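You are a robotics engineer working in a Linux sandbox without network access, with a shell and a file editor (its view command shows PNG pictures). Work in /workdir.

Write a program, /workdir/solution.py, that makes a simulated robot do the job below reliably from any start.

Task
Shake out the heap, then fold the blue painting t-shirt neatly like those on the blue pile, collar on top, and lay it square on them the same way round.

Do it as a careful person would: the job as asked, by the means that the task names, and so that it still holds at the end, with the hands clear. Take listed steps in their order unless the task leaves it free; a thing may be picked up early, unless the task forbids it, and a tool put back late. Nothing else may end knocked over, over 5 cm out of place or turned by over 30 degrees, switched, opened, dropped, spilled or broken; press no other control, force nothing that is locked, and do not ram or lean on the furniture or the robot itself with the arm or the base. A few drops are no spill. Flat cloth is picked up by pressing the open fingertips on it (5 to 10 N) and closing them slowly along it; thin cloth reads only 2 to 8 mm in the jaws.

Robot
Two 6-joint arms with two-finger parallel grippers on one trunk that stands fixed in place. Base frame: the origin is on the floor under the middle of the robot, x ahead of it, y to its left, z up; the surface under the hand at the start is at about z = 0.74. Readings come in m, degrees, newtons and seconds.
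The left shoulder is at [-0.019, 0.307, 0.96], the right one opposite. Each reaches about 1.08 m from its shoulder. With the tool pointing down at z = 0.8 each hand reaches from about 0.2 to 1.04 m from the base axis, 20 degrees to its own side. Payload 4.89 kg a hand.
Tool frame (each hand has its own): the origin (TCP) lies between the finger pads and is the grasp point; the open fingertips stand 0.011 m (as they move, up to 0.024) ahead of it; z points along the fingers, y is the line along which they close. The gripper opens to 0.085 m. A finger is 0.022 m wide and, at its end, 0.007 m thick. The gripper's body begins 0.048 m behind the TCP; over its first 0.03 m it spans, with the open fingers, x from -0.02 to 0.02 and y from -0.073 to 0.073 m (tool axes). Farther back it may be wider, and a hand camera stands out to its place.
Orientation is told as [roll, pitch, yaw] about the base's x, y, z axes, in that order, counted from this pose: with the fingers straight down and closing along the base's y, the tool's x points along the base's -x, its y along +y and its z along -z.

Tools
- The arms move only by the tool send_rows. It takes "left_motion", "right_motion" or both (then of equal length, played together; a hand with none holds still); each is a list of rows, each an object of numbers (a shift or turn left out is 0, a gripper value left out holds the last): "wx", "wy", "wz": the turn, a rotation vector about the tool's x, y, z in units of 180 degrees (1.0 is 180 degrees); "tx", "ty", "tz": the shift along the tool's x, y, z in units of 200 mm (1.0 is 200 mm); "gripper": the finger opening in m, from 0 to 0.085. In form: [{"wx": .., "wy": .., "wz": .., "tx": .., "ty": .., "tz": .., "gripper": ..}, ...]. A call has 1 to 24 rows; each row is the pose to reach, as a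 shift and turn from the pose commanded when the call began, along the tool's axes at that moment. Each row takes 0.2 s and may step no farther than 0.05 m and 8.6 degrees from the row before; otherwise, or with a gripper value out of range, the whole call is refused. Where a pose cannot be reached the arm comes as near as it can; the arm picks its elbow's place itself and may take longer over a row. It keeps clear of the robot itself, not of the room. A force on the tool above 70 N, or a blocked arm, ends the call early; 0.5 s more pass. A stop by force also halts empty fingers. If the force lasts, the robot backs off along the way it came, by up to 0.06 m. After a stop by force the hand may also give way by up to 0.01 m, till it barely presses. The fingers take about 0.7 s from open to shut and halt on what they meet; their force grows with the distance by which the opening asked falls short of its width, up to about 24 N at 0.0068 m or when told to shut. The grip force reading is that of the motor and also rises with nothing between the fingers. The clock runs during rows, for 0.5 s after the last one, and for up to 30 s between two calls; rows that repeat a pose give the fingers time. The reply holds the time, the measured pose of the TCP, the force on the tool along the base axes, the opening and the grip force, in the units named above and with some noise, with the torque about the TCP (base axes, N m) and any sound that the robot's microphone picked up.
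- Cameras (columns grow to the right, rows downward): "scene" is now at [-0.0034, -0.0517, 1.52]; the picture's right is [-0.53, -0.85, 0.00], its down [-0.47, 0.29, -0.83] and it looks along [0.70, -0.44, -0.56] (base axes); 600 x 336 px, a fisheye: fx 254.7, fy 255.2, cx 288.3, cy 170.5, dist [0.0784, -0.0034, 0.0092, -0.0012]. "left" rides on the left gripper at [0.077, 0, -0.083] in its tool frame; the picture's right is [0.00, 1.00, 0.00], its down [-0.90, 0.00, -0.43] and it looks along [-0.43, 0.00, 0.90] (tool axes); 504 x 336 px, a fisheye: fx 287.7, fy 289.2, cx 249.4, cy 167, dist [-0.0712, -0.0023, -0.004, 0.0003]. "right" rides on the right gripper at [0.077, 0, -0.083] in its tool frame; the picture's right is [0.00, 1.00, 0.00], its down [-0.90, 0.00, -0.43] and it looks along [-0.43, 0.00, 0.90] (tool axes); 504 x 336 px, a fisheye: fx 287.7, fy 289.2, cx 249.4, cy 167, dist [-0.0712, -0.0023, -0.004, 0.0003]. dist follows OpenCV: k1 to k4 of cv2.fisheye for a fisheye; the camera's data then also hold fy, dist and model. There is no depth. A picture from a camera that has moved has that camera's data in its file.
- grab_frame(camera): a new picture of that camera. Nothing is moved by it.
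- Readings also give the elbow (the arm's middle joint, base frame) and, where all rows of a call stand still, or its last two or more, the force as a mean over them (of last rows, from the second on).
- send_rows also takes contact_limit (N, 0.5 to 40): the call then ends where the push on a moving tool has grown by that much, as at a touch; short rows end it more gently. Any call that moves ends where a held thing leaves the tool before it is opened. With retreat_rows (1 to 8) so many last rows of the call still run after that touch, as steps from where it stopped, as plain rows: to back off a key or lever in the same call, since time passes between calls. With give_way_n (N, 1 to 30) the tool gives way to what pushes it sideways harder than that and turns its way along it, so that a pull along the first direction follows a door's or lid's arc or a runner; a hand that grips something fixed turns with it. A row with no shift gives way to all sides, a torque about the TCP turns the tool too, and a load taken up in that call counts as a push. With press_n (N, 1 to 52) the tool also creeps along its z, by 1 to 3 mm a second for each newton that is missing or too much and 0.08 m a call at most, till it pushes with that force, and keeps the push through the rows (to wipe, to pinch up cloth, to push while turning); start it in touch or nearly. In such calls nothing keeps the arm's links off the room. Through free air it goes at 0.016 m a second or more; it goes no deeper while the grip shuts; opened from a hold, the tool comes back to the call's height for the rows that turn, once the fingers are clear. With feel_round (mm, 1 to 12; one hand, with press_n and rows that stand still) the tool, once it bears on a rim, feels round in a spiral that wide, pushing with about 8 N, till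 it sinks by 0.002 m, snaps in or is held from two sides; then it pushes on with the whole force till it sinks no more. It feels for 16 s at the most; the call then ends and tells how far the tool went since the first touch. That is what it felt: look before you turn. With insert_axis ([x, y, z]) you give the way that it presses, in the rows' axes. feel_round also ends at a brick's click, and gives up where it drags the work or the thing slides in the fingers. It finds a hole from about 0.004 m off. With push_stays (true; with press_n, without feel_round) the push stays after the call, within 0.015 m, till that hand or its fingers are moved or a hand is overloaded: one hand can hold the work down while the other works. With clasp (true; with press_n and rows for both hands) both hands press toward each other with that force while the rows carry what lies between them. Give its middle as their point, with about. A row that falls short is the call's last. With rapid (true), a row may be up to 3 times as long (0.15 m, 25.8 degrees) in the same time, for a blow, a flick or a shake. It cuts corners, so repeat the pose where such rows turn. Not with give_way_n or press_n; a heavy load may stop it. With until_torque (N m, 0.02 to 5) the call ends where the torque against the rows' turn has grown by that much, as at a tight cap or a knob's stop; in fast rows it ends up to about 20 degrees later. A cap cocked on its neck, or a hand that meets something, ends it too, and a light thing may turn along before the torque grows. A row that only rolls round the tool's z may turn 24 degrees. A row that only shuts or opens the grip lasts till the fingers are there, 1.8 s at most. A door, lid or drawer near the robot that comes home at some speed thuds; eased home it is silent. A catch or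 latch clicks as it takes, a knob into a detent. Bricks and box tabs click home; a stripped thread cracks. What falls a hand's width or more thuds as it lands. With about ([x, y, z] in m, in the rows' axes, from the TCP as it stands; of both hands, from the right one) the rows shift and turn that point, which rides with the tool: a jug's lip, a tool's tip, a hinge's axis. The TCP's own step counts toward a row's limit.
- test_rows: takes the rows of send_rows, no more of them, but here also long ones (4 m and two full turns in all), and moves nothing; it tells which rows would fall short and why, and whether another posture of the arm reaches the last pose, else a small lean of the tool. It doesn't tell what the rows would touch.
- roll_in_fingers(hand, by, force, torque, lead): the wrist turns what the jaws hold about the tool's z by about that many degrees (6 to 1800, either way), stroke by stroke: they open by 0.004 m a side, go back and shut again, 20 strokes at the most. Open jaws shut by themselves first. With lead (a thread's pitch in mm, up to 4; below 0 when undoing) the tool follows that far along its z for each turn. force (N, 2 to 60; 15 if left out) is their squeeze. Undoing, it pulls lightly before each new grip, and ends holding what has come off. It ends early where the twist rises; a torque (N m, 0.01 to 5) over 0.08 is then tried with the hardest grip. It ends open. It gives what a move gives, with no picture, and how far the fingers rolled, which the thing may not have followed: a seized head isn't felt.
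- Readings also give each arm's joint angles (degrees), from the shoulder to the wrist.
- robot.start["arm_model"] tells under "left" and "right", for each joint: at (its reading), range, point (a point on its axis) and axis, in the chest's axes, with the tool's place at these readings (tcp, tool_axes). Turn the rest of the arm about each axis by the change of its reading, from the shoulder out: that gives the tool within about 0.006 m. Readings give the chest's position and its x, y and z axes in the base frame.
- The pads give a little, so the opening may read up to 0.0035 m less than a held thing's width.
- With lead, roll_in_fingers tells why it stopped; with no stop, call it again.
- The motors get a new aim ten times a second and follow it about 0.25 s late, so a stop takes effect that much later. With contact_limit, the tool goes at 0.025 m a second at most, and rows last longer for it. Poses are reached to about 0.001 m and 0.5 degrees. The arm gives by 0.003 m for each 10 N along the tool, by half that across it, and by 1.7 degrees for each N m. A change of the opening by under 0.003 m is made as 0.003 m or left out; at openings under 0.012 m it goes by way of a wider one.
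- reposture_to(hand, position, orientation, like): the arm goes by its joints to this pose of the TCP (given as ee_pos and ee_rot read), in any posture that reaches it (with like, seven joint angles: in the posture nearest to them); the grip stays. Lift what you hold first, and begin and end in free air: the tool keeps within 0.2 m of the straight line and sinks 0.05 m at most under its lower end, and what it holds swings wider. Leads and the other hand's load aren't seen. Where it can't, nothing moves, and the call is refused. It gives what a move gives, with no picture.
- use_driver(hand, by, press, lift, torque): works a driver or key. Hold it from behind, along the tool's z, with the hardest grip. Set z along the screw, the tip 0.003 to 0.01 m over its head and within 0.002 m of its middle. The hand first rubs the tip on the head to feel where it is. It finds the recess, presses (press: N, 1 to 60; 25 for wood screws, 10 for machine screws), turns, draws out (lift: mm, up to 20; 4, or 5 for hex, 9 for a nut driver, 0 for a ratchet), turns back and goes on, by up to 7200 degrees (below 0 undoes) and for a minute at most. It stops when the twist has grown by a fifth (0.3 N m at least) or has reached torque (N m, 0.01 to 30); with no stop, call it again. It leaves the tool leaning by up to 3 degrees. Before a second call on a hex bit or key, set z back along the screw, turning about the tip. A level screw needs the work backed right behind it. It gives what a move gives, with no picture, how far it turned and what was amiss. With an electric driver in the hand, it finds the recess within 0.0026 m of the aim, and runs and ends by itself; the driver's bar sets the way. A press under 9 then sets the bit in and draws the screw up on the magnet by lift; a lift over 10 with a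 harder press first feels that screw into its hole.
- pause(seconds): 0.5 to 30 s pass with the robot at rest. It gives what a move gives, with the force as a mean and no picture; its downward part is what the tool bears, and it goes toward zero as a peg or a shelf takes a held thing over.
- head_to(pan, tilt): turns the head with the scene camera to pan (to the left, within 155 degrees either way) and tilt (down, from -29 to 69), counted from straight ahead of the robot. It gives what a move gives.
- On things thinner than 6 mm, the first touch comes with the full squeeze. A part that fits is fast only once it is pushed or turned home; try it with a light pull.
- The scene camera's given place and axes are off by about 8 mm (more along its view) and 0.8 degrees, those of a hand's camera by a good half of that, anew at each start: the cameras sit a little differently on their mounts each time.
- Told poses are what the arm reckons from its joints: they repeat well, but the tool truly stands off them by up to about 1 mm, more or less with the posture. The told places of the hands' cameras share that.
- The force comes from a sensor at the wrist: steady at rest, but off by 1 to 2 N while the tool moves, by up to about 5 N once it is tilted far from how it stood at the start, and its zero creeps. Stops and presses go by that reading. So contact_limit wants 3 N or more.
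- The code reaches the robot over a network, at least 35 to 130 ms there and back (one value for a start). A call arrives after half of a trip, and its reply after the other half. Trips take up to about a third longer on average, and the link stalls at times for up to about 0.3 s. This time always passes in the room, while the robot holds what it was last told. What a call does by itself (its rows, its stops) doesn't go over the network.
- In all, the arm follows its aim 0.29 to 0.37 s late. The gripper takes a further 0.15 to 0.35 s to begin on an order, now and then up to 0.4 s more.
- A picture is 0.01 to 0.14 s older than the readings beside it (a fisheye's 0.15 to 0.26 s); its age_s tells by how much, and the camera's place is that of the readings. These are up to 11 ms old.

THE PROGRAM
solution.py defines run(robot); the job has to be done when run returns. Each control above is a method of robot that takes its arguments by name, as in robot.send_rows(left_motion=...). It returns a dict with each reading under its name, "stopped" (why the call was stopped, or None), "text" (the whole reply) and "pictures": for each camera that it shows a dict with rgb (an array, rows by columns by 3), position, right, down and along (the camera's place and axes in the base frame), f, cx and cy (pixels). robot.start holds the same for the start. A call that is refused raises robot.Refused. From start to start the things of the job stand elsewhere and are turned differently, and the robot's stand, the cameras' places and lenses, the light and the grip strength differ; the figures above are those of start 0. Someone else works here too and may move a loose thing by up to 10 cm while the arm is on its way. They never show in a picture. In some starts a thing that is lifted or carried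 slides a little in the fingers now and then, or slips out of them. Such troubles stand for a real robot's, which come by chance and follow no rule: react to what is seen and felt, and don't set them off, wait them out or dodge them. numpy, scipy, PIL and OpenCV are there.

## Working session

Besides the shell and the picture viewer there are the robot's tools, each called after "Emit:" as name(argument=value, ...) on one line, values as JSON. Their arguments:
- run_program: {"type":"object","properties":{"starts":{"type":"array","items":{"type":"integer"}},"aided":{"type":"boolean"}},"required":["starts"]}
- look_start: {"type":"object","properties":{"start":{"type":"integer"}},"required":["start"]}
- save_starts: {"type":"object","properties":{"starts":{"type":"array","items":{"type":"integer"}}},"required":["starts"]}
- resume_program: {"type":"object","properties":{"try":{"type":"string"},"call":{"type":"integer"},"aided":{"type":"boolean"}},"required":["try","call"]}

Start 0 reads:
time_s: 0.0
left_ee_pos: [0.473, -0.0291, 1.1129]
left_ee_rot: [-0.1, 0.0, 0.0]
left_wrist_force: [0.0, 0.0, 0.0]
left_moment: [0.0, 0.0, 0.0]
left_finger_gap: 0.0853
left_gripper_force: 0.0
left_joint angles: [34.7, 14.1, 0.0, 78.5, 92.6, 90.0, 34.7]
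left_elbow: [0.141, 0.3549, 1.372]
right_ee_pos: [0.4205, -0.5288, 1.0613]
right_ee_rot: [-0.1, 0.0, 0.1]
right_wrist_force: [0.0, 0.0, 0.0]
right_moment: [0.0, 0.0, 0.0]
right_finger_gap: 0.0853
right_gripper_force: 0.1
right_joint angles: [-37.7, -18.7, 0.0, 117.4, 98.7, 90.1, -37.7]
right_elbow: [-0.043, -0.3311, 1.3629]
chest position: [0.0001, -0.0, 0.96]
chest axes: [[1.0, 0.0004, 0.0], [-0.0004, 1.0, 0.0], [0.0, 0.0, 1.0]]
head pan, tilt: [-32.1, 33.8]
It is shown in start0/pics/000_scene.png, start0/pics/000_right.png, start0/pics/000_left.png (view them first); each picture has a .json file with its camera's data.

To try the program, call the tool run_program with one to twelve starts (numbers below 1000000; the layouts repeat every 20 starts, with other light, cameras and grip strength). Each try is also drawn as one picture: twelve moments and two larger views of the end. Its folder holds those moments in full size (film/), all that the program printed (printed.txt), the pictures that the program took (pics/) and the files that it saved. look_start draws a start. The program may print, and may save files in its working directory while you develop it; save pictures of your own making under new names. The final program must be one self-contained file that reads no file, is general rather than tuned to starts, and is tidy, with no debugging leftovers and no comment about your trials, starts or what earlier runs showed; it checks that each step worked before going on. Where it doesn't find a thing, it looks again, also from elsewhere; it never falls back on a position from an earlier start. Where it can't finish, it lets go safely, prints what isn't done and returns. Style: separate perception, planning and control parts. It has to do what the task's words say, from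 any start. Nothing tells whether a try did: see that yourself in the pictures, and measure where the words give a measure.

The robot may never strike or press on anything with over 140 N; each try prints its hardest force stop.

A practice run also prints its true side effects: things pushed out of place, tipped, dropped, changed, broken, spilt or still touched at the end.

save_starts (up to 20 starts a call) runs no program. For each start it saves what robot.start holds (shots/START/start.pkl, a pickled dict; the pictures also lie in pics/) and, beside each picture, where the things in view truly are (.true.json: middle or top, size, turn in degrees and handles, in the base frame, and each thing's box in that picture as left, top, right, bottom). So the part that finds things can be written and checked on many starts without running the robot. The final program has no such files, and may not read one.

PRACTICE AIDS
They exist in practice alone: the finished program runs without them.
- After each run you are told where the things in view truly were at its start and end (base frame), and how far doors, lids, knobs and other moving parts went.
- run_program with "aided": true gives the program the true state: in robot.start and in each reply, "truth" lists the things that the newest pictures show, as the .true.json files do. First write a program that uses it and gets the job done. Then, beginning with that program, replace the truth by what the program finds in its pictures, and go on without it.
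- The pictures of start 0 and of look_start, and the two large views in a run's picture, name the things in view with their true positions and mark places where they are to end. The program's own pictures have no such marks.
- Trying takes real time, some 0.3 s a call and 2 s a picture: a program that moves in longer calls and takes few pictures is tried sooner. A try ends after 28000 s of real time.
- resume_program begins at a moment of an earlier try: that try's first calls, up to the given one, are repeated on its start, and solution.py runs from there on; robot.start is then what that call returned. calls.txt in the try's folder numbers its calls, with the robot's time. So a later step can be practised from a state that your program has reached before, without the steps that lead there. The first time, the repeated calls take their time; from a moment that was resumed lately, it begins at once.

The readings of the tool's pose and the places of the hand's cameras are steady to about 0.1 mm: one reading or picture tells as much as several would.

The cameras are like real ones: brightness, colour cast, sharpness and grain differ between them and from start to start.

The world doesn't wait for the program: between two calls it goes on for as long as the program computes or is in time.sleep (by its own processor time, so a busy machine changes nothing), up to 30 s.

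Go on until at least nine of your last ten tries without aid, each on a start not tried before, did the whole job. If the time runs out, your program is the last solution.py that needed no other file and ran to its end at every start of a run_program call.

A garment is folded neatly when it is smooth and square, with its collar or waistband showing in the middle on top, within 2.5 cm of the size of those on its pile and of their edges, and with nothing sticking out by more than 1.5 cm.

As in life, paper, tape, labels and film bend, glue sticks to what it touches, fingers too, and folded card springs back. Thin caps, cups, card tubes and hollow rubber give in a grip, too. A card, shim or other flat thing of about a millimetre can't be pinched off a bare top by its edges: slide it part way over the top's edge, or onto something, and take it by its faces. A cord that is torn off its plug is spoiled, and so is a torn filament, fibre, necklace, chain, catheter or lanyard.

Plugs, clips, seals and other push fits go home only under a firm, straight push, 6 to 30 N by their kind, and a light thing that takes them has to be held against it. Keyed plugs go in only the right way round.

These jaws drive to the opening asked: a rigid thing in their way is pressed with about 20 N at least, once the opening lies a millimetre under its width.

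```bash
cd /workdir; ls -laR . | head -50; cat start0/pics/*.json; nproc; free -g; python3 -c "import cv2, scipy, numpy; print(cv2.__version__, scipy.__version__, numpy.__version__)"
```

```text
.:
total 16
drwxr-xr-x  4 agent agent 4096 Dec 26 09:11 .
drwxr-xr-x 22 root  root  4096 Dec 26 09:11 ..
drwxr-xr-x  2 agent agent 4096 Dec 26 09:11 pics
drwxr-xr-x  3 agent agent 4096 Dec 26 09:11 start0

./pics:
total 8
drwxr-xr-x 2 agent agent 4096 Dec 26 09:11 .
drwxr-xr-x 4 agent agent 4096 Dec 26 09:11 ..

./start0:
total 12
drwxr-xr-x 3 agent agent 4096 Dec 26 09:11 .
drwxr-xr-x 4 agent agent 4096 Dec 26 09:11 ..
drwxr-xr-x 2 agent agent 4096 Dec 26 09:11 pics

./start0/pics:
total 692
drwxr-xr-x 2 agent agent   4096 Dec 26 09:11 .
drwxr-xr-x 3 agent agent   4096 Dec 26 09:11 ..
-rw-r--r-- 1 agent agent    271 Jan  1  1970 000_left.json
-rw-r--r-- 1 agent agent 210940 Jan  1  1970 000_left.png
-rw-r--r-- 1 agent agent    271 Jan  1  1970 000_right.json
-rw-r--r-- 1 agent agent 195505 Jan  1  1970 000_right.png
-rw-r--r-- 1 agent agent    276 Jan  1  1970 000_scene.json
-rw-r--r-- 1 agent agent 275531 Jan  1  1970 000_scene.png
{"position": [0.397, -0.0282, 1.195], "right": [0.0007, 1.0, 0.0006], "down": [0.9029, -0.0008, 0.4299], "along": [0.4299, 0.0004, -0.9029], "f": 287.7, "cx": 249.4, "cy": 167.0, "fy": 289.2, "dist": [-0.0712, -0.0023, -0.004, 0.0003], "model": "fisheye", "age_s": 0.228}{"position": [0.3423, -0.5296, 1.1442], "right": [-0.001, 1.0, 0.0007], "down": [0.9031, 0.0006, 0.4294], "along": [0.4294, 0.001, -0.9031], "f": 287.7, "cx": 249.4, "cy": 167.0, "fy": 289.2, "dist": [-0.0712, -0.0023, -0.004, 0.0003], "model": "fisheye", "age_s": 0.233}{"position": [-0.0034, -0.0517, 1.52], "right": [-0.5304, -0.8477, 0.0], "down": [-0.4712, 0.2948, -0.8313], "along":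 [0.7047, -0.4409, -0.5559], "f": 254.7, "cx": 288.3, "cy": 170.5, "fy": 255.2, "dist": [0.0784, -0.0034, 0.0092, -0.0012], "model": "fisheye", "age_s": 0.216}2
               total        used        free      shared  buff/cache   available
Mem:               3           0           3           0           0           3
Swap:              0           0           0
4.12.0 1.16.1 2.3.5
```

View /workdir/start0/pics/000_scene.png

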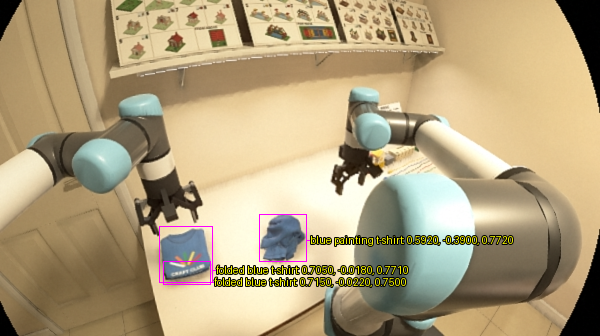

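View /workdir/start0/pics/000_right.png

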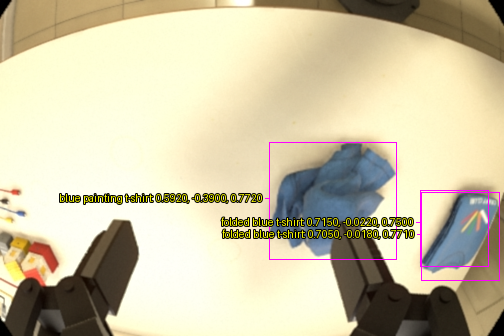

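View /workdir/start0/pics/000_left.png

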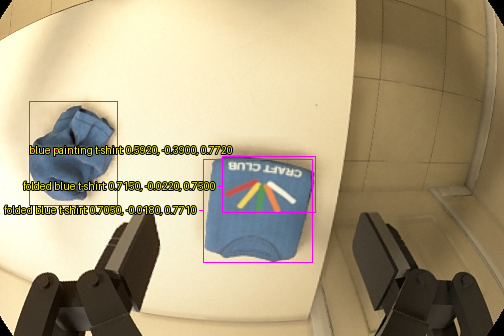

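Emit:
save_starts(starts=[0,1,2,3,4,5,6,7,8,9,10,11,12,13,14,15,16,17,18,19])

```text
shots/0: start.pkl, pics/000_scene.true.json, pics/000_right.true.json, pics/000_left.true.json
shots/1: start.pkl, pics/000_scene.true.json, pics/000_right.true.json, pics/000_left.true.json
shots/2: start.pkl, pics/000_scene.true.json, pics/000_right.true.json, pics/000_left.true.json
shots/3: start.pkl, pics/000_scene.true.json, pics/000_right.true.json, pics/000_left.true.json
shots/4: start.pkl, pics/000_scene.true.json, pics/000_right.true.json, pics/000_left.true.json
shots/5: start.pkl, pics/000_scene.true.json, pics/000_right.true.json, pics/000_left.true.json
shots/6: start.pkl, pics/000_scene.true.json, pics/000_right.true.json, pics/000_left.true.json
shots/7: start.pkl, pics/000_scene.true.json, pics/000_right.true.json, pics/000_left.true.json
shots/8: start.pkl, pics/000_scene.true.json, pics/000_right.true.json, pics/000_left.true.json
shots/9: start.pkl, pics/000_scene.true.json, pics/000_right.true.json, pics/000_left.true.json
shots/10: start.pkl, pics/000_scene.true.json, pics/000_right.true.json, pics/000_left.true.json
shots/11: start.pkl, pics/000_scene.true.json, pics/000_right.true.json, pics/000_left.true.json
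shots/12: start.pkl, pics/000_scene.true.json, pics/000_right.true.json, pics/000_left.true.json
shots/13: start.pkl, pics/000_scene.true.json, pics/000_right.true.json, pics/000_left.true.json
shots/14: start.pkl, pics/000_scene.true.json, pics/000_right.true.json, pics/000_left.true.json
shots/15: start.pkl, pics/000_scene.true.json, pics/000_right.true.json, pics/000_left.true.json
shots/16: start.pkl, pics/000_scene.true.json, pics/000_right.true.json, pics/000_left.true.json
shots/17: start.pkl, pics/000_scene.true.json, pics/000_right.true.json, pics/000_left.true.json
shots/18: start.pkl, pics/000_scene.true.json, pics/000_right.true.json, pics/000_left.true.json
shots/19: start.pkl, pics/000_scene.true.json, pics/000_right.true.json, pics/000_left.true.json
```

```bash
cd /workdir; ls -R shots/0; cat shots/0/pics/000_scene.true.json; echo; python3 -c "
import pickle, json
s=pickle.load(open('shots/0/start.pkl','rb'))
for k,v in s.items():
    if k=='pictures':
        for c,p in v.items(): print(c,{a:(b if a!='rgb' else b.shape) for a,b in p.items()})
    else: print(k,':',v)
"; pip list 2>/dev/null; which gcc g++ cc clang
```

```text
shots/0:
pics
start.pkl

shots/0/pics:
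000_left.json
000_left.png
000_left.true.json
000_right.json
000_right.png
000_right.true.json
000_scene.json
000_scene.png
000_scene.true.json
{"time_s": 0.0, "things": [{"name": "blue painting t-shirt", "centre": [0.592, -0.39, 0.772], "corners": [[0.493, -0.354, 0.742], [0.663, -0.488, 0.744], [0.694, -0.439, 0.744], [0.545, -0.272, 0.748]], "top_z": 0.851, "own_corners": [[0.671, -0.384, 0.741], [0.599, -0.393, 0.741], [0.543, -0.291, 0.741], [0.647, -0.466, 0.741]], "lies_open": 0.2, "neck": [0.508, -0.366, 0.745], "box": [259, 214, 306, 261]}, {"name": "folded blue t-shirt", "centre": [0.705, -0.018, 0.771], "size": [0.189, 0.229, 0.021], "yaw": -97.0, "tilt": 0, "foot_top_z": [0.761, 0.782], "box": [159, 226, 212, 282]}, {"name": "folded blue t-shirt", "centre": [0.715, -0.022, 0.75], "size": [0.189, 0.229, 0.021], "yaw": -99.0, "tilt": 0, "foot_top_z": [0.738, 0.762], "box": [163, 261, 210, 284]}]}
stopped : None
text : time_s: 0.0
left_ee_pos: [0.473, -0.0291, 1.1129]
left_ee_rot: [-0.1, 0.0, 0.0]
left_wrist_force: [0.0, 0.0, 0.0]
left_moment: [0.0, 0.0, 0.0]
left_finger_gap: 0.0853
left_gripper_force: 0.0
left_joint angles: [34.7, 14.1, 0.0, 78.5, 92.6, 90.0, 34.7]
left_elbow: [0.141, 0.3549, 1.372]
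right_ee_pos: [0.4205, -0.5288, 1.0613]
right_ee_rot: [-0.1, 0.0, 0.1]
right_wrist_force: [0.0, 0.0, 0.0]
right_moment: [0.0, 0.0, 0.0]
right_finger_gap: 0.0853
right_gripper_force: 0.1
right_joint angles: [-37.7, -18.7, 0.0, 117.4, 98.7, 90.1, -37.7]
right_elbow: [-0.043, -0.3311, 1.3629]
chest position: [0.0001, -0.0, 0.96]
chest axes: [[1.0, 0.0004, 0.0], [-0.0004, 1.0, 0.0], [0.0, 0.0, 1.0]]
head pan, tilt: [-32.1, 33.8]
time_s : 0.0
left_ee_pos : [0.473, -0.0291, 1.1129]
left_ee_rot : [-0.1, 0.0, 0.0]
left_wrist_force : [0.0, 0.0, 0.0]
left_moment : [0.0, 0.0, 0.0]
left_finger_gap : 0.0853
left_gripper_force : 0.0
left_joint angles : [34.7, 14.1, 0.0, 78.5, 92.6, 90.0, 34.7]
left_elbow : [0.141, 0.3549, 1.372]
right_ee_pos : [0.4205, -0.5288, 1.0613]
right_ee_rot : [-0.1, 0.0, 0.1]
right_wrist_force : [0.0, 0.0, 0.0]
right_moment : [0.0, 0.0, 0.0]
right_finger_gap : 0.0853
right_gripper_force : 0.1
right_joint angles : [-37.7, -18.7, 0.0, 117.4, 98.7, 90.1, -37.7]
right_elbow : [-0.043, -0.3311, 1.3629]
chest position : [0.0001, -0.0, 0.96]
chest axes : [[1.0, 0.0004, 0.0], [-0.0004, 1.0, 0.0], [0.0, 0.0, 1.0]]
head pan, tilt : [-32.1, 33.8]
scene {'position': array([-0.0034, -0.0517,  1.52  ]), 'right': array([-0.5304, -0.8477,  0.    ]), 'down': array([-0.4712,  0.2948, -0.8313]), 'along': array([ 0.7047, -0.4409, -0.5559]), 'f': 254.7, 'cx': 288.3, 'cy': 170.5, 'fy': 255.2, 'dist': array([ 0.0784, -0.0034,  0.0092, -0.0012]), 'model': 'fisheye', 'age_s': 0.216, 'rgb': (336, 600, 3)}
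right {'position': array([ 0.3423, -0.5296,  1.1442]), 'right': array([-1.e-03,  1.e+00,  7.e-04]), 'down': array([9.031e-01, 6.000e-04, 4.294e-01]), 'along': array([ 0.4294,  0.001 , -0.9031]), 'f': 287.7, 'cx': 249.4, 'cy': 167.0, 'fy': 289.2, 'dist': array([-0.0712, -0.0023, -0.004 ,  0.0003]), 'model': 'fisheye', 'age_s': 0.233, 'rgb': (336, 504, 3)}
left {'position': array([ 0.397 , -0.0282,  1.195 ]), 'right': array([7.e-04, 1.e+00, 6.e-04]), 'down': array([ 9.029e-01, -8.000e-04,  4.299e-01]), 'along': array([ 4.299e-01,  4.000e-04, -9.029e-01]), 'f': 287.7, 'cx': 249.4, 'cy': 167.0, 'fy': 289.2, 'dist': array([-0.0712, -0.0023, -0.004 ,  0.0003]), 'model': 'fisheye', 'age_s': 0.228, 'rgb': (336, 504, 3)}
arm_model : {'left': {'at': [34.7, 14.11, 0.0, 78.45, 92.61, 89.96, 34.67], 'range': [[-170.0, 170.0], [-95.0, 112.0], [0.0, 0.0], [2.0, 164.0], [-66.0, 273.0], [-170.0, 170.0], [-175.0, 175.0]], 'point': [[0.06, 0.42, 0.0], [-0.0186, 0.3065, 0.0], [-0.0186, 0.3065, 0.0], [0.1412, 0.3553, 0.4122], [0.4631, 0.1324, 0.3947], [0.3909, 0.0279, 0.3947], [0.4731, -0.0291, 0.2948]], 'axis': [[0.0, 0.0, -1.0], [0.5693, 0.8222, 0.0], [0.0, 0.0, 0.0], [0.5693, 0.8222, 0.0], [-0.5693, -0.8222, 0.0], [0.8222, -0.5693, 0.0009], [-0.0003, 0.0012, 1.0]], 'slides': [False, False, False, False, False, False, False], 'tcp': [0.4731, -0.0293, 0.1527], 'tool_axes': [[-1.0, 0.0006, -0.0003], [0.0006, 1.0, -0.0012], [0.0003, -0.0012, -1.0]]}, 'right': {'at': [-37.66, -18.65, 0.0, 117.36, 98.75, 90.05, -37.72], 'range': [[-170.0, 170.0], [-95.0, 112.0], [0.0, 0.0], [2.0, 164.0], [-66.0, 273.0], [-170.0, 170.0], [-175.0, 175.0]], 'point': [[0.06, -0.42, 0.0], [0.1443, -0.3108, 0.0], [0.1443, -0.3108, 0.0], [-0.0433, -0.3314, 0.4027], [0.2634, -0.5681, 0.3434], [0.341, -0.4676, 0.3434],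 [0.4202, -0.5288, 0.2434]], 'axis': [[0.0, 0.0, 1.0], [0.6109, 0.7917, 0.0], [0.0, 0.0, 0.0], [0.6109, 0.7917, 0.0], [-0.6109, -0.7917, 0.0], [-0.7917, 0.6109, -0.0008], [0.0001, -0.0012, -1.0]], 'slides': [False, False, False, False, False, False, False], 'tcp': [0.4202, -0.529, 0.1014], 'tool_axes': [[-1.0, -0.0011, -0.0001], [-0.0011, 1.0, -0.0012], [0.0001, -0.0012, -1.0]]}}which: no gcc in (/usr/local/sbin:/usr/local/bin:/usr/sbin:/usr/bin:/sbin:/bin)
which: no g++ in (/usr/local/sbin:/usr/local/bin:/usr/sbin:/usr/bin:/sbin:/bin)
which: no cc in (/usr/local/sbin:/usr/local/bin:/usr/sbin:/usr/bin:/sbin:/bin)
which: no clang in (/usr/local/sbin:/usr/local/bin:/usr/sbin:/usr/bin:/sbin:/bin)
```

```bash
cd /workdir; mkdir -p view; python3 -c "
import pickle, json, numpy as np
from PIL import Image
ims=[]
for i in range(20):
    s=pickle.load(open(f'shots/{i}/start.pkl','rb'))
    ims.append(s['pictures']['scene']['rgb'])
    T={}
    for c in ['scene','left','right']:
        t=json.load(open(f'shots/{i}/pics/000_{c}.true.json'))
        if i==0 and c=='scene': print(type(t))
    print(i, s['left_ee_pos'], s['right_ee_pos'], s.get('head pan, tilt'), ims[-1].shape)
for j in range(2):
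    rows=[np.hstack(ims[j*10+r*3:min(j*10+10,j*10+r*3+3)]+[np.zeros_like(ims[0])]*(2 if r==3 else 0)) for r in range(4)]
    Image.fromarray(np.vstack(rows)).save(f'view/scenes{j}.png')
"
```

```text
<class 'dict'>
0 [0.473, -0.0291, 1.1129] [0.4205, -0.5288, 1.0613] [-32.1, 33.8] (336, 600, 3)
1 [0.5582, -0.0499, 1.0408] [0.4528, -0.5085, 1.055] [-24.1, 46.0] (336, 600, 3)
2 [0.3816, -0.07, 1.0954] [0.3382, -0.4999, 1.0824] [-26.6, 45.5] (336, 600, 3)
3 [0.5604, -0.0122, 1.064] [0.4233, -0.6439, 1.0675] [-55.0, 39.9] (336, 600, 3)
4 [0.5607, -0.002, 1.0565] [0.506, -0.5686, 1.0777] [-10.9, 26.0] (336, 600, 3)
5 [0.3822, -0.0684, 1.0854] [0.4202, -0.5981, 1.0645] [-19.8, 31.1] (336, 600, 3)
6 [0.5597, -0.0401, 1.0208] [0.5199, -0.5713, 1.0413] [-20.4, 49.4] (336, 600, 3)
7 [0.3815, -0.0757, 1.1078] [0.5004, -0.6189, 1.1113] [-49.0, 41.5] (336, 600, 3)
8 [0.5602, -0.0005, 1.0763] [0.4502, -0.6249, 1.0178] [-25.7, 46.4] (336, 600, 3)
9 [0.3815, -0.0722, 1.1064] [0.4454, -0.5945, 1.0321] [-31.2, 52.9] (336, 600, 3)
10 [0.5585, -0.0472, 1.0536] [0.3625, -0.5436, 1.07] [-38.1, 49.8] (336, 600, 3)
11 [0.5556, -0.0771, 1.0453] [0.369, -0.5216, 1.0715] [-26.0, 46.6] (336, 600, 3)
12 [0.3823, -0.0694, 1.0772] [0.4022, -0.4545, 1.034] [-30.7, 26.5] (336, 600, 3)
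13 [0.5565, -0.069, 1.0256] [0.473, -0.5247, 1.0318] [-39.7, 57.7] (336, 600, 3)
14 [0.559, -0.0416, 1.0345] [0.3393, -0.5174, 1.0256] [-24.2, 46.2] (336, 600, 3)
15 [0.5599, -0.0215, 1.017] [0.4059, -0.5656, 1.063] [-56.2, 34.6] (336, 600, 3)
16 [0.556, -0.0721, 1.056] [0.4299, -0.5626, 1.0106] [-28.9, 46.5] (336, 600, 3)
17 [0.4675, -0.0788, 1.0485] [0.3663, -0.5486, 1.0808] [-41.8, 26.1] (336, 600, 3)
18 [0.56, -0.0072, 1.0736] [0.4152, -0.5858, 1.0324] [-38.1, 53.0] (336, 600, 3)
19 [0.4659, -0.0865, 1.0557] [0.4141, -0.4803, 1.0353] [-32.6, 47.8] (336, 600, 3)
```

View /workdir/view/scenes0.png

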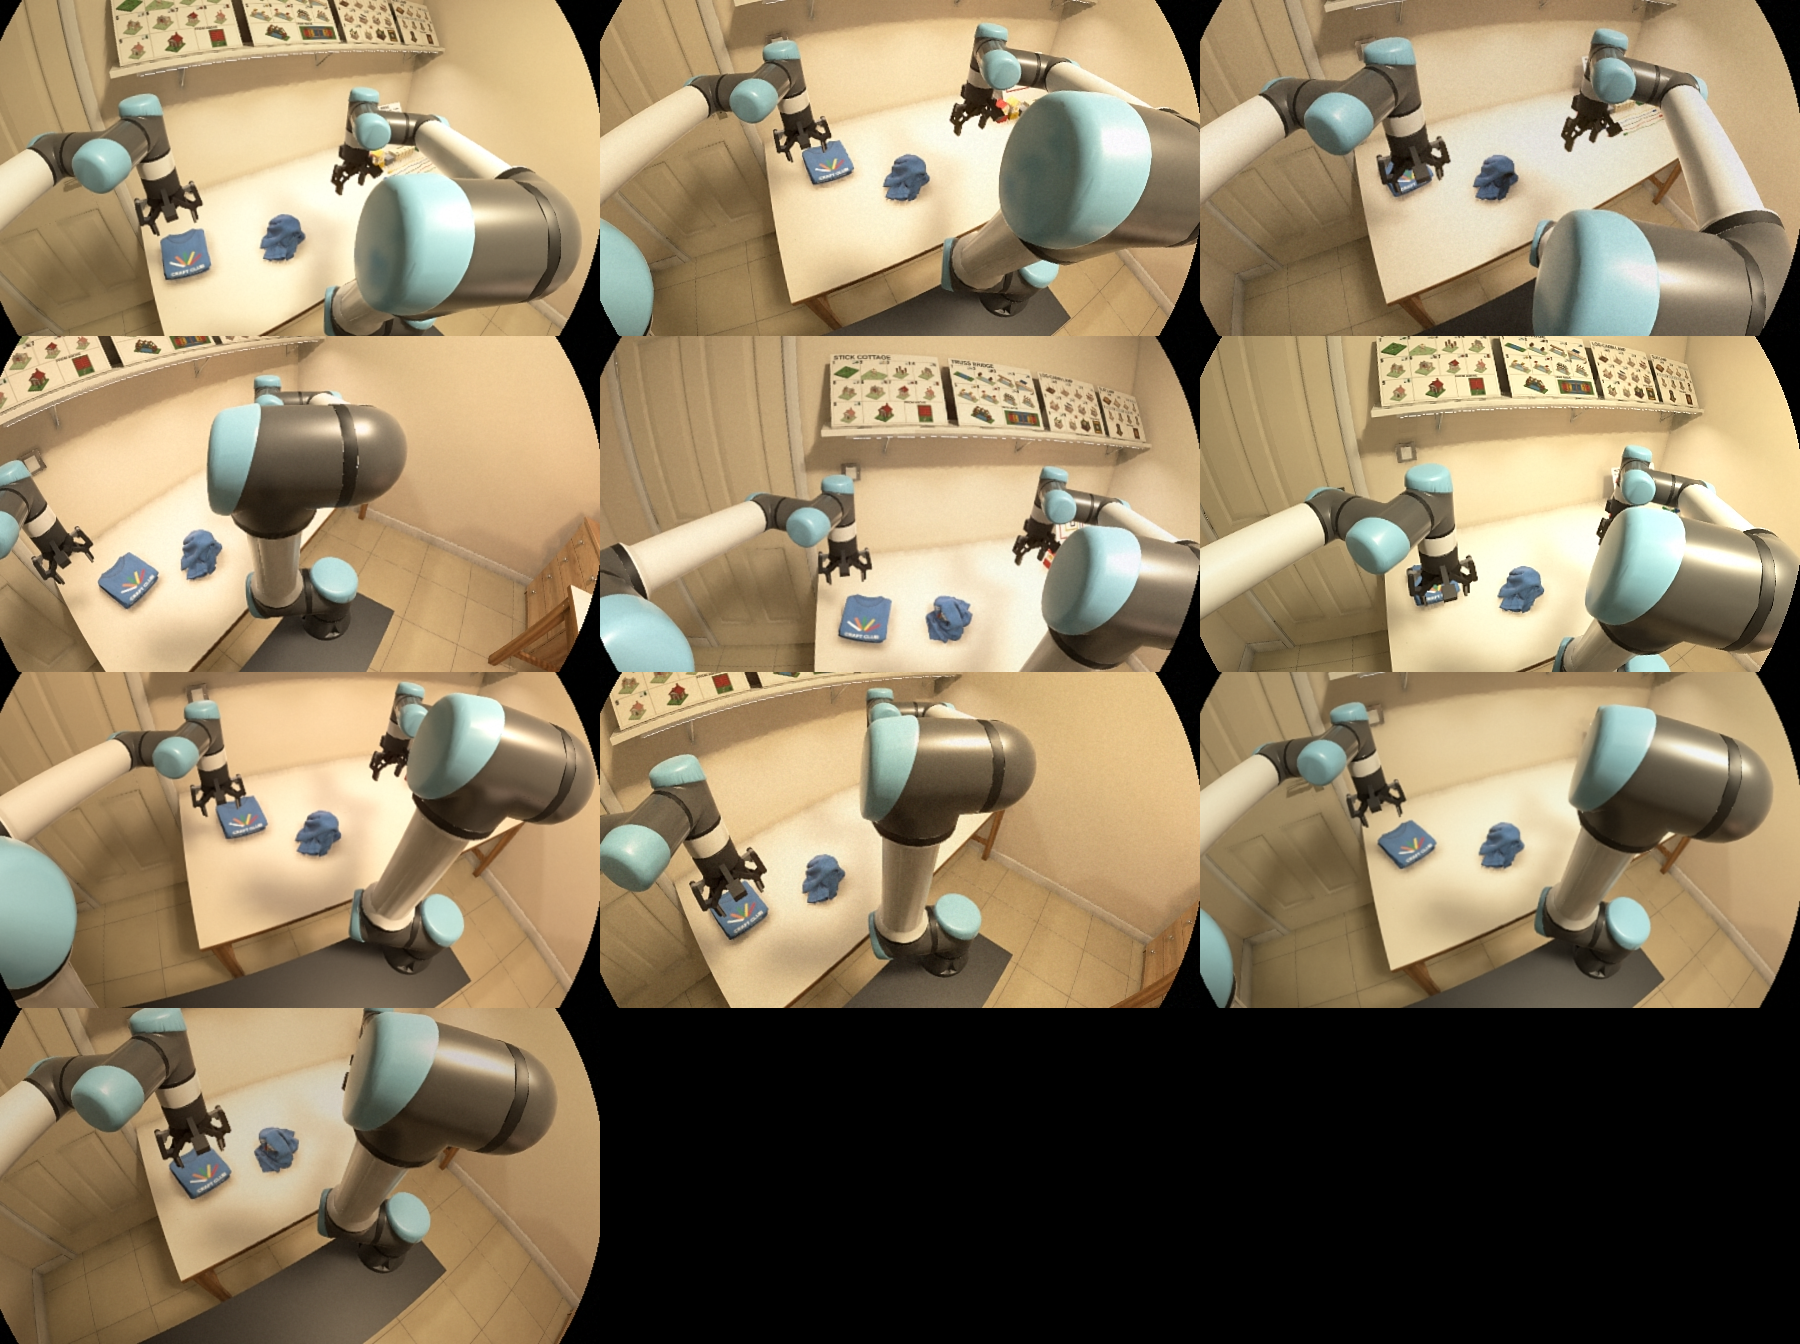

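View /workdir/view/scenes1.png

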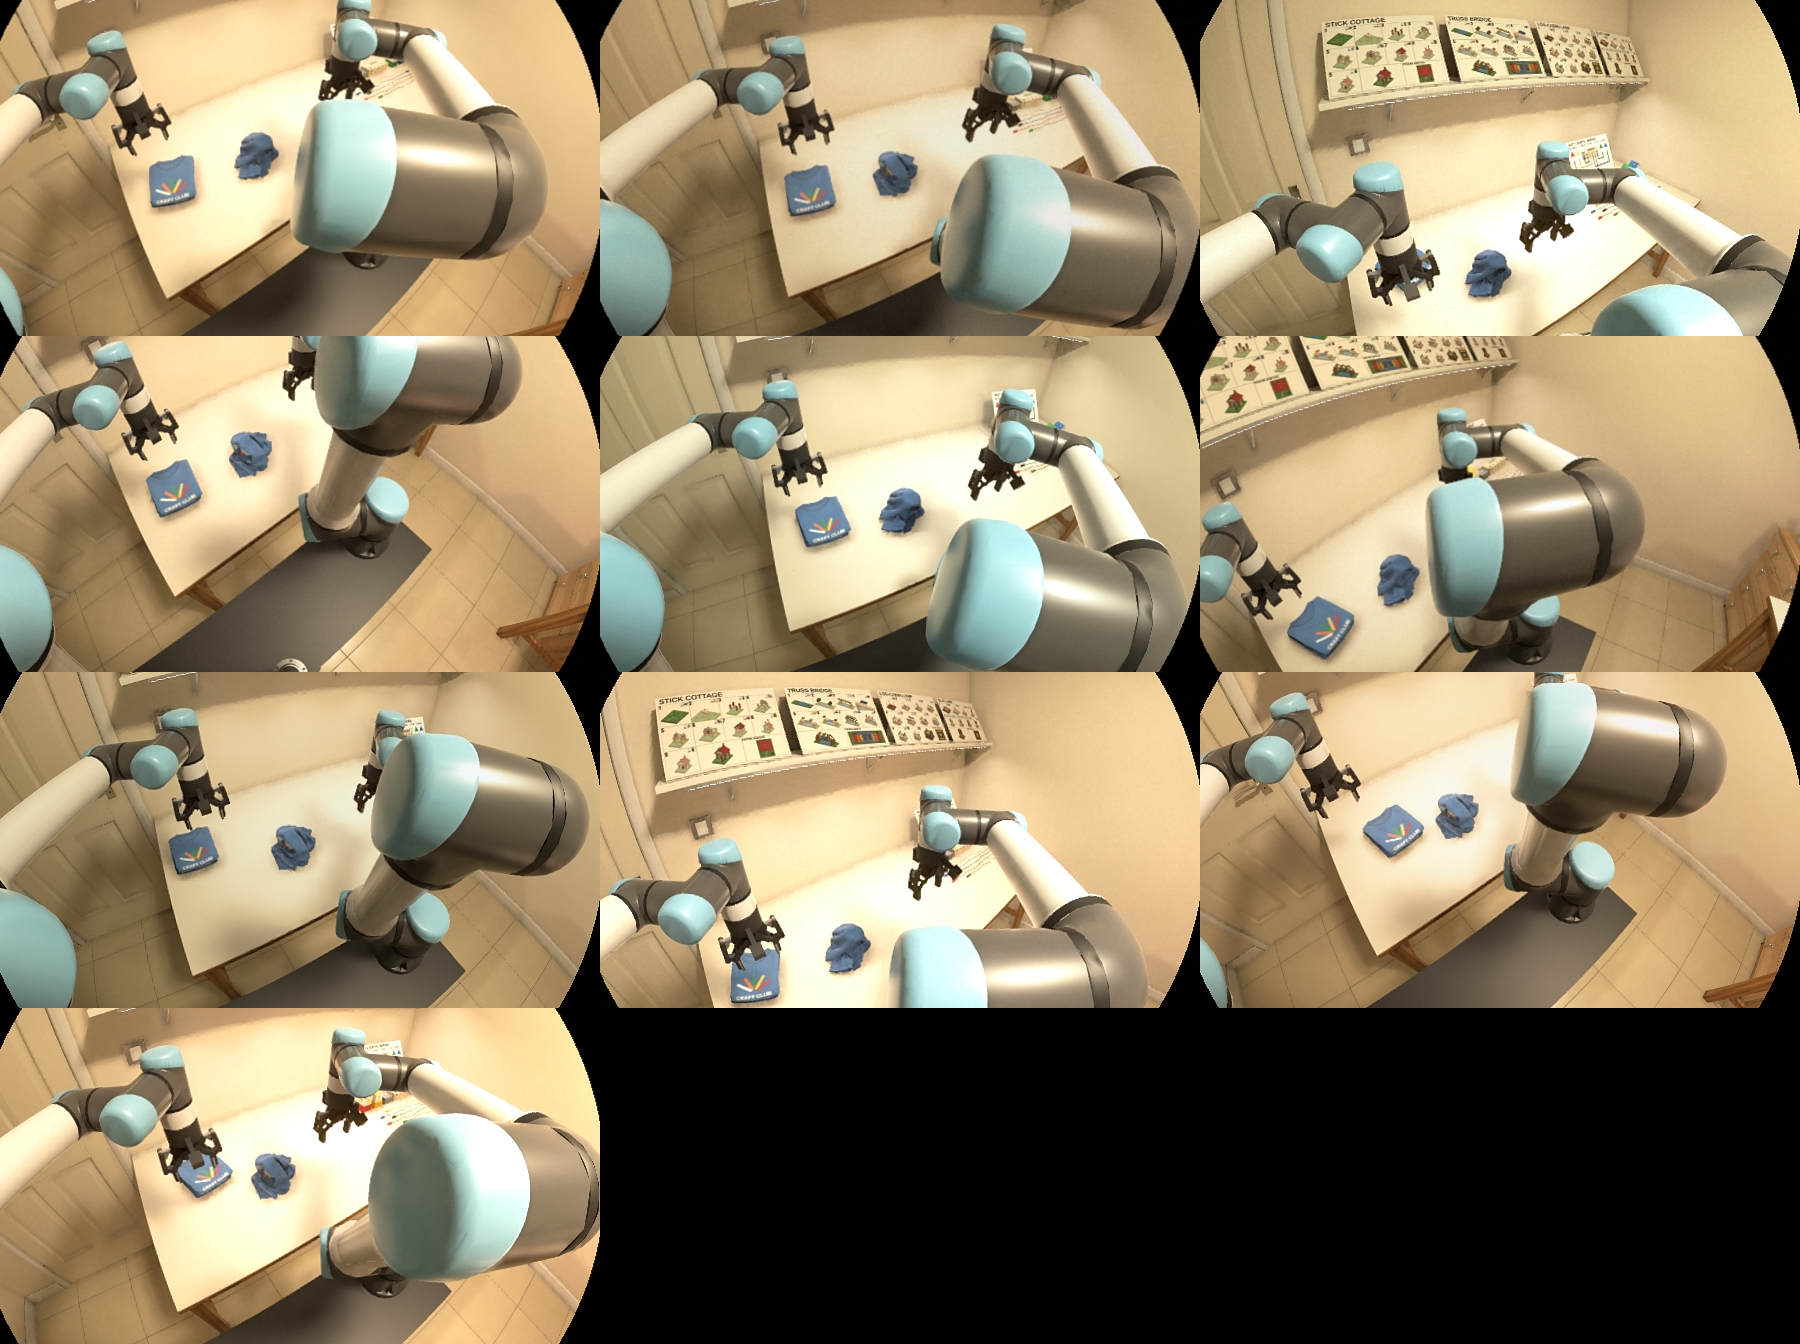

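```bash
cd /workdir; python3 -c "
import json
for i in range(20):
    T={}
    for c in ['scene','left','right']:
        for t in json.load(open(f'shots/{i}/pics/000_{c}.true.json'))['things']:
            t.pop('box'); T[(t['name'],tuple(t['centre']))]=t
    print(i)
    for t in T.values():
        if 'corners' in t: print('   ',t['name'],t['centre'],t['top_z'],t['lies_open'], [k for k in t if k not in ('name','centre','top_z','lies_open','corners','own_corners','neck')])
        else: print('   ',t['name'],t['centre'],t.get('size'),t.get('yaw'),t.get('foot_top_z'))
"
```

```text
0
    blue painting t-shirt [0.592, -0.39, 0.772] 0.851 0.2 []
    folded blue t-shirt [0.705, -0.018, 0.771] [0.189, 0.229, 0.021] -97.0 [0.761, 0.782]
    folded blue t-shirt [0.715, -0.022, 0.75] [0.189, 0.229, 0.021] -99.0 [0.738, 0.762]
1
    blue painting t-shirt [0.592, -0.39, 0.772] 0.851 0.2 []
    folded blue t-shirt [0.811, -0.124, 0.771] [0.189, 0.229, 0.021] -88.0 [0.761, 0.782]
    folded blue t-shirt [0.821, -0.119, 0.75] [0.189, 0.229, 0.021] -90.0 [0.738, 0.762]
2
    blue painting t-shirt [0.592, -0.39, 0.772] 0.851 0.2 []
3
    blue painting t-shirt [0.592, -0.39, 0.772] 0.851 0.2 []
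    folded blue t-shirt [0.727, -0.118, 0.771] [0.189, 0.229, 0.021] -80.0 [0.761, 0.782]
    folded blue t-shirt [0.739, -0.106, 0.75] [0.189, 0.229, 0.021] -83.0 [0.738, 0.762]
4
    blue painting t-shirt [0.598, -0.369, 0.772] 0.851 0.2 []
    folded blue t-shirt [0.663, -0.058, 0.771] [0.189, 0.229, 0.021] -105.0 [0.761, 0.782]
    folded blue t-shirt [0.672, -0.058, 0.75] [0.189, 0.229, 0.021] -108.0 [0.738, 0.762]
5
    blue painting t-shirt [0.592, -0.39, 0.772] 0.851 0.2 []
6
    blue painting t-shirt [0.592, -0.39, 0.772] 0.851 0.2 []
    folded blue t-shirt [0.794, -0.119, 0.771] [0.189, 0.229, 0.021] -87.0 [0.761, 0.782]
    folded blue t-shirt [0.806, -0.114, 0.75] [0.189, 0.229, 0.021] -89.0 [0.738, 0.762]
7
    blue painting t-shirt [0.592, -0.39, 0.772] 0.851 0.2 []
8
    blue painting t-shirt [0.592, -0.39, 0.772] 0.851 0.2 []
    folded blue t-shirt [0.773, -0.039, 0.771] [0.189, 0.229, 0.021] -70.0 [0.761, 0.782]
    folded blue t-shirt [0.782, -0.03, 0.75] [0.189, 0.229, 0.021] -72.0 [0.738, 0.762]
9
    blue painting t-shirt [0.598, -0.369, 0.772] 0.851 0.2 []
    folded blue t-shirt [0.659, -0.066, 0.771] [0.189, 0.229, 0.021] -79.0 [0.761, 0.782]Traceback (most recent call last):
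  File "<string>", line 7, in <module>
    t.pop('box'); T[(t['name'],tuple(t['centre']))]=t
    ~~~~~^^^^^^^
KeyError: 'box'
```

```bash
cd /workdir; python3 -c "
import json
for i in range(20):
    T={}
    for c in ['scene','left','right']:
        for t in json.load(open(f'shots/{i}/pics/000_{c}.true.json'))['things']:
            t.pop('box',None); T[(t['name'],tuple(t.get('centre',[])))]=t
    print(i)
    for t in T.values():
        if 'corners' in t: print('   ',t['name'],t['centre'],t['top_z'],t['lies_open'], t['neck'], t['own_corners'])
        else: print('   ',t)
"
cat > geo.py <<'E'
import numpy as np, cv2
def project(p, P):
    d=np.asarray(P,float)-p['position']
    x=d@p['right']; y=d@p['down']; z=d@p['along']
    r=np.hypot(x,y); th=np.arctan2(r,z); k=p['dist']
    t2=th*th
    td=th*(1+t2*(k[0]+t2*(k[1]+t2*(k[2]+t2*k[3]))))
    s=td/np.maximum(r,1e-9)
    return np.stack([p['f']*x*s+p['cx'], p['fy']*y*s+p['cy']],-1), th
def ortho(p,z=0.74,x0=0.1,x1=1.2,y0=-1.5,y1=0.4,res=0.002):
    xs=np.arange(x1,x0,-res); ys=np.arange(y1,y0,-res)
    X,Y=np.meshgrid(xs,ys,indexing='ij')
    uv,th=project(p,np.stack([X,Y,np.full_like(X,z)],-1))
    uv[th>1.35]=-10
    return cv2.remap(p['rgb'],uv[...,0].astype('f4'),uv[...,1].astype('f4'),cv2.INTER_CUBIC)
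E
python3 -c "
import pickle, numpy as np, cv2
from geo import *
from PIL import Image
ims=[]
for i in [2,11,14,19]:
    s=pickle.load(open(f'shots/{i}/start.pkl','rb'))
    im=ortho(s['pictures']['scene'],y0=-1.7).copy()
    for x in np.arange(0.2,1.2,0.1):
        r=int((1.2-x)/0.002); im[r,::4]=(255,0,0); cv2.putText(im,f'{x:.1f}',(0,r),0,0.4,(255,0,0))
    for y in np.arange(-1.6,0.4,0.1):
        c=int((0.4-y)/0.002); im[::4,c]=(255,0,0); cv2.putText(im,f'{y:.1f}',(c,10),0,0.4,(255,0,0))
    ims.append(im)
Image.fromarray(np.vstack([np.hstack(ims[:2]),np.hstack(ims[2:])])).save('view/o.png')
"
```

```text
0
    blue painting t-shirt [0.592, -0.39, 0.772] 0.851 0.2 [0.508, -0.366, 0.745] [[0.671, -0.384, 0.741], [0.599, -0.393, 0.741], [0.543, -0.291, 0.741], [0.647, -0.466, 0.741]]
    {'name': 'folded blue t-shirt', 'centre': [0.705, -0.018, 0.771], 'size': [0.189, 0.229, 0.021], 'yaw': -97.0, 'tilt': 0, 'foot_top_z': [0.761, 0.782]}
    {'name': 'folded blue t-shirt', 'centre': [0.715, -0.022, 0.75], 'size': [0.189, 0.229, 0.021], 'yaw': -99.0, 'tilt': 0, 'foot_top_z': [0.738, 0.762]}
1
    blue painting t-shirt [0.592, -0.39, 0.772] 0.851 0.2 [0.508, -0.366, 0.745] [[0.671, -0.384, 0.741], [0.599, -0.393, 0.741], [0.543, -0.291, 0.741], [0.647, -0.466, 0.741]]
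    {'name': 'folded blue t-shirt', 'centre': [0.811, -0.124, 0.771], 'size': [0.189, 0.229, 0.021], 'yaw': -88.0, 'tilt': 0, 'foot_top_z': [0.761, 0.782]}
    {'name': 'folded blue t-shirt', 'centre': [0.821, -0.119, 0.75], 'size': [0.189, 0.229, 0.021], 'yaw': -90.0, 'tilt': 0, 'foot_top_z': [0.738, 0.762]}
2
    blue painting t-shirt [0.592, -0.39, 0.772] 0.851 0.2 [0.508, -0.366, 0.745] [[0.671, -0.384, 0.741], [0.599, -0.393, 0.741], [0.543, -0.291, 0.741], [0.647, -0.466, 0.741]]
3
    blue painting t-shirt [0.592, -0.39, 0.772] 0.851 0.2 [0.508, -0.366, 0.745] [[0.671, -0.384, 0.741], [0.599, -0.393, 0.741], [0.543, -0.291, 0.741], [0.647, -0.466, 0.741]]
    {'name': 'folded blue t-shirt', 'centre': [0.727, -0.118, 0.771], 'size': [0.189, 0.229, 0.021], 'yaw': -80.0, 'tilt': 0, 'foot_top_z': [0.761, 0.782]}
    {'name': 'folded blue t-shirt', 'centre': [0.739, -0.106, 0.75], 'size': [0.189, 0.229, 0.021], 'yaw': -83.0, 'tilt': 0, 'foot_top_z': [0.738, 0.762]}
4
    blue painting t-shirt [0.598, -0.369, 0.772] 0.851 0.2 [0.682, -0.394, 0.745] [[0.519, -0.376, 0.741], [0.591, -0.367, 0.741], [0.647, -0.468, 0.741], [0.543, -0.294, 0.741]]
    {'name': 'folded blue t-shirt', 'centre': [0.663, -0.058, 0.771], 'size': [0.189, 0.229, 0.021], 'yaw': -105.0, 'tilt': 0, 'foot_top_z': [0.761, 0.782]}
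    {'name': 'folded blue t-shirt', 'centre': [0.672, -0.058, 0.75], 'size': [0.189, 0.229, 0.021], 'yaw': -108.0, 'tilt': 0, 'foot_top_z': [0.738, 0.762]}
5
    blue painting t-shirt [0.592, -0.39, 0.772] 0.851 0.2 [0.508, -0.366, 0.745] [[0.671, -0.384, 0.741], [0.599, -0.393, 0.741], [0.543, -0.291, 0.741], [0.647, -0.466, 0.741]]
6
    blue painting t-shirt [0.592, -0.39, 0.772] 0.851 0.2 [0.508, -0.366, 0.745] [[0.671, -0.384, 0.741], [0.599, -0.393, 0.741], [0.543, -0.291, 0.741], [0.647, -0.466, 0.741]]
    {'name': 'folded blue t-shirt', 'centre': [0.794, -0.119, 0.771], 'size': [0.189, 0.229, 0.021], 'yaw': -87.0, 'tilt': 0, 'foot_top_z': [0.761, 0.782]}
    {'name': 'folded blue t-shirt', 'centre': [0.806, -0.114, 0.75], 'size': [0.189, 0.229, 0.021], 'yaw': -89.0, 'tilt': 0, 'foot_top_z': [0.738, 0.762]}
7
    blue painting t-shirt [0.592, -0.39, 0.772] 0.851 0.2 [0.508, -0.366, 0.745] [[0.671, -0.384, 0.741], [0.599, -0.393, 0.741], [0.543, -0.291, 0.741], [0.647, -0.466, 0.741]]
8
    blue painting t-shirt [0.592, -0.39, 0.772] 0.851 0.2 [0.508, -0.366, 0.745] [[0.671, -0.384, 0.741], [0.599, -0.393, 0.741], [0.543, -0.291, 0.741], [0.647, -0.466, 0.741]]
    {'name': 'folded blue t-shirt', 'centre': [0.773, -0.039, 0.771], 'size': [0.189, 0.229, 0.021], 'yaw': -70.0, 'tilt': 0, 'foot_top_z': [0.761, 0.782]}
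    {'name': 'folded blue t-shirt', 'centre': [0.782, -0.03, 0.75], 'size': [0.189, 0.229, 0.021], 'yaw': -72.0, 'tilt': 0, 'foot_top_z': [0.738, 0.762]}
9
    blue painting t-shirt [0.598, -0.369, 0.772] 0.851 0.2 [0.682, -0.394, 0.745] [[0.519, -0.376, 0.741], [0.591, -0.367, 0.741], [0.647, -0.468, 0.741], [0.543, -0.294, 0.741]]
    {'name': 'folded blue t-shirt', 'centre': [0.659, -0.066, 0.771], 'size': [0.189, 0.229, 0.021], 'yaw': -79.0, 'tilt': 0, 'foot_top_z': [0.761, 0.782]}
10
    blue painting t-shirt [0.592, -0.39, 0.772] 0.851 0.2 [0.508, -0.366, 0.745] [[0.671, -0.384, 0.741], [0.599, -0.393, 0.741], [0.543, -0.291, 0.741], [0.647, -0.466, 0.741]]
    {'name': 'folded blue t-shirt', 'centre': [0.681, -0.061, 0.771], 'size': [0.189, 0.229, 0.021], 'yaw': -109.0, 'tilt': 0, 'foot_top_z': [0.761, 0.782]}
    {'name': 'folded blue t-shirt', 'centre': [0.691, -0.059, 0.75], 'size': [0.189, 0.229, 0.021], 'yaw': -111.0, 'tilt': 0, 'foot_top_z': [0.738, 0.762]}
11
    blue painting t-shirt [0.598, -0.369, 0.772] 0.851 0.2 [0.682, -0.394, 0.745] [[0.519, -0.376, 0.741], [0.591, -0.367, 0.741], [0.647, -0.468, 0.741], [0.543, -0.294, 0.741]]
    {'name': 'folded blue t-shirt', 'centre': [0.662, -0.036, 0.771], 'size': [0.189, 0.229, 0.021], 'yaw': -95.0, 'tilt': 0, 'foot_top_z': [0.761, 0.782]}
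    {'name': 'folded blue t-shirt', 'centre': [0.672, -0.038, 0.75], 'size': [0.189, 0.229, 0.021], 'yaw': -98.0, 'tilt': 0, 'foot_top_z': [0.738, 0.762]}
12
    blue painting t-shirt [0.592, -0.39, 0.772] 0.851 0.2 [0.508, -0.366, 0.745] [[0.671, -0.384, 0.741], [0.599, -0.393, 0.741], [0.543, -0.291, 0.741], [0.647, -0.466, 0.741]]
13
    blue painting t-shirt [0.598, -0.369, 0.772] 0.851 0.2 [0.682, -0.394, 0.745] [[0.519, -0.376, 0.741], [0.591, -0.367, 0.741], [0.647, -0.468, 0.741], [0.543, -0.294, 0.741]]
    {'name': 'folded blue t-shirt', 'centre': [0.655, -0.052, 0.771], 'size': [0.189, 0.229, 0.021], 'yaw': -97.0, 'tilt': 0, 'foot_top_z': [0.761, 0.782]}
    {'name': 'folded blue t-shirt', 'centre': [0.664, -0.056, 0.75], 'size': [0.189, 0.229, 0.021], 'yaw': -100.0, 'tilt': 0, 'foot_top_z': [0.738, 0.762]}
14
    blue painting t-shirt [0.592, -0.39, 0.772] 0.851 0.2 [0.508, -0.366, 0.745] [[0.671, -0.384, 0.741], [0.599, -0.393, 0.741], [0.543, -0.291, 0.741], [0.647, -0.466, 0.741]]
    {'name': 'folded blue t-shirt', 'centre': [0.673, -0.077, 0.771], 'size': [0.189, 0.229, 0.021], 'yaw': -88.0, 'tilt': 0, 'foot_top_z': [0.761, 0.782]}
    {'name': 'folded blue t-shirt', 'centre': [0.683, -0.073, 0.75], 'size': [0.189, 0.229, 0.021], 'yaw': -91.0, 'tilt': 0, 'foot_top_z': [0.738, 0.762]}
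15
    blue painting t-shirt [0.592, -0.39, 0.772] 0.851 0.2 [0.508, -0.366, 0.745] [[0.671, -0.384, 0.741], [0.599, -0.393, 0.741], [0.543, -0.291, 0.741], [0.647, -0.466, 0.741]]
    {'name': 'folded blue t-shirt', 'centre': [0.656, -0.06, 0.771], 'size': [0.189, 0.229, 0.021], 'yaw': -74.0, 'tilt': 0, 'foot_top_z': [0.761, 0.782]}
    {'name': 'folded blue t-shirt', 'centre': [0.665, -0.048, 0.75], 'size': [0.189, 0.229, 0.021], 'yaw': -76.0, 'tilt': 0, 'foot_top_z': [0.738, 0.762]}
16
    blue painting t-shirt [0.598, -0.369, 0.772] 0.851 0.2 [0.682, -0.394, 0.745] [[0.519, -0.376, 0.741], [0.591, -0.367, 0.741], [0.647, -0.468, 0.741], [0.543, -0.294, 0.741]]
    {'name': 'folded blue t-shirt', 'centre': [0.781, -0.004, 0.771], 'size': [0.189, 0.229, 0.021], 'yaw': -91.0, 'tilt': 0, 'foot_top_z': [0.761, 0.782]}
    {'name': 'folded blue t-shirt', 'centre': [0.791, -0.001, 0.75], 'size': [0.189, 0.229, 0.021], 'yaw': -93.0, 'tilt': 0, 'foot_top_z': [0.738, 0.762]}
17
    blue painting t-shirt [0.592, -0.39, 0.772] 0.851 0.2 [0.508, -0.366, 0.745] [[0.671, -0.384, 0.741], [0.599, -0.393, 0.741], [0.543, -0.291, 0.741], [0.647, -0.466, 0.741]]
    {'name': 'folded blue t-shirt', 'centre': [0.679, -0.044, 0.771], 'size': [0.189, 0.229, 0.021], 'yaw': -111.0, 'tilt': 0, 'foot_top_z': [0.761, 0.782]}
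    {'name': 'folded blue t-shirt', 'centre': [0.688, -0.04, 0.75], 'size': [0.189, 0.229, 0.021], 'yaw': -114.0, 'tilt': 0, 'foot_top_z': [0.738, 0.762]}
18
    blue painting t-shirt [0.598, -0.369, 0.772] 0.851 0.2 [0.682, -0.394, 0.745] [[0.519, -0.376, 0.741], [0.591, -0.367, 0.741], [0.647, -0.468, 0.741], [0.543, -0.294, 0.741]]
    {'name': 'folded blue t-shirt', 'centre': [0.695, -0.127, 0.771], 'size': [0.189, 0.229, 0.021], 'yaw': -79.0, 'tilt': 0, 'foot_top_z': [0.761, 0.782]}
    {'name': 'folded blue t-shirt', 'centre': [0.706, -0.115, 0.75], 'size': [0.189, 0.229, 0.021], 'yaw': -81.0, 'tilt': 0, 'foot_top_z': [0.738, 0.762]}
19
    blue painting t-shirt [0.598, -0.369, 0.772] 0.851 0.2 [0.682, -0.394, 0.745] [[0.519, -0.376, 0.741], [0.591, -0.367, 0.741], [0.647, -0.468, 0.741], [0.543, -0.294, 0.741]]
    {'name': 'folded blue t-shirt', 'centre': [0.769, -0.134, 0.771], 'size': [0.189, 0.229, 0.021], 'yaw': -76.0, 'tilt': 0, 'foot_top_z': [0.761, 0.782]}
    {'name': 'folded blue t-shirt', 'centre': [0.779, -0.121, 0.75], 'size': [0.189, 0.229, 0.021], 'yaw': -78.0, 'tilt': 0, 'foot_top_z': [0.738, 0.762]}
```

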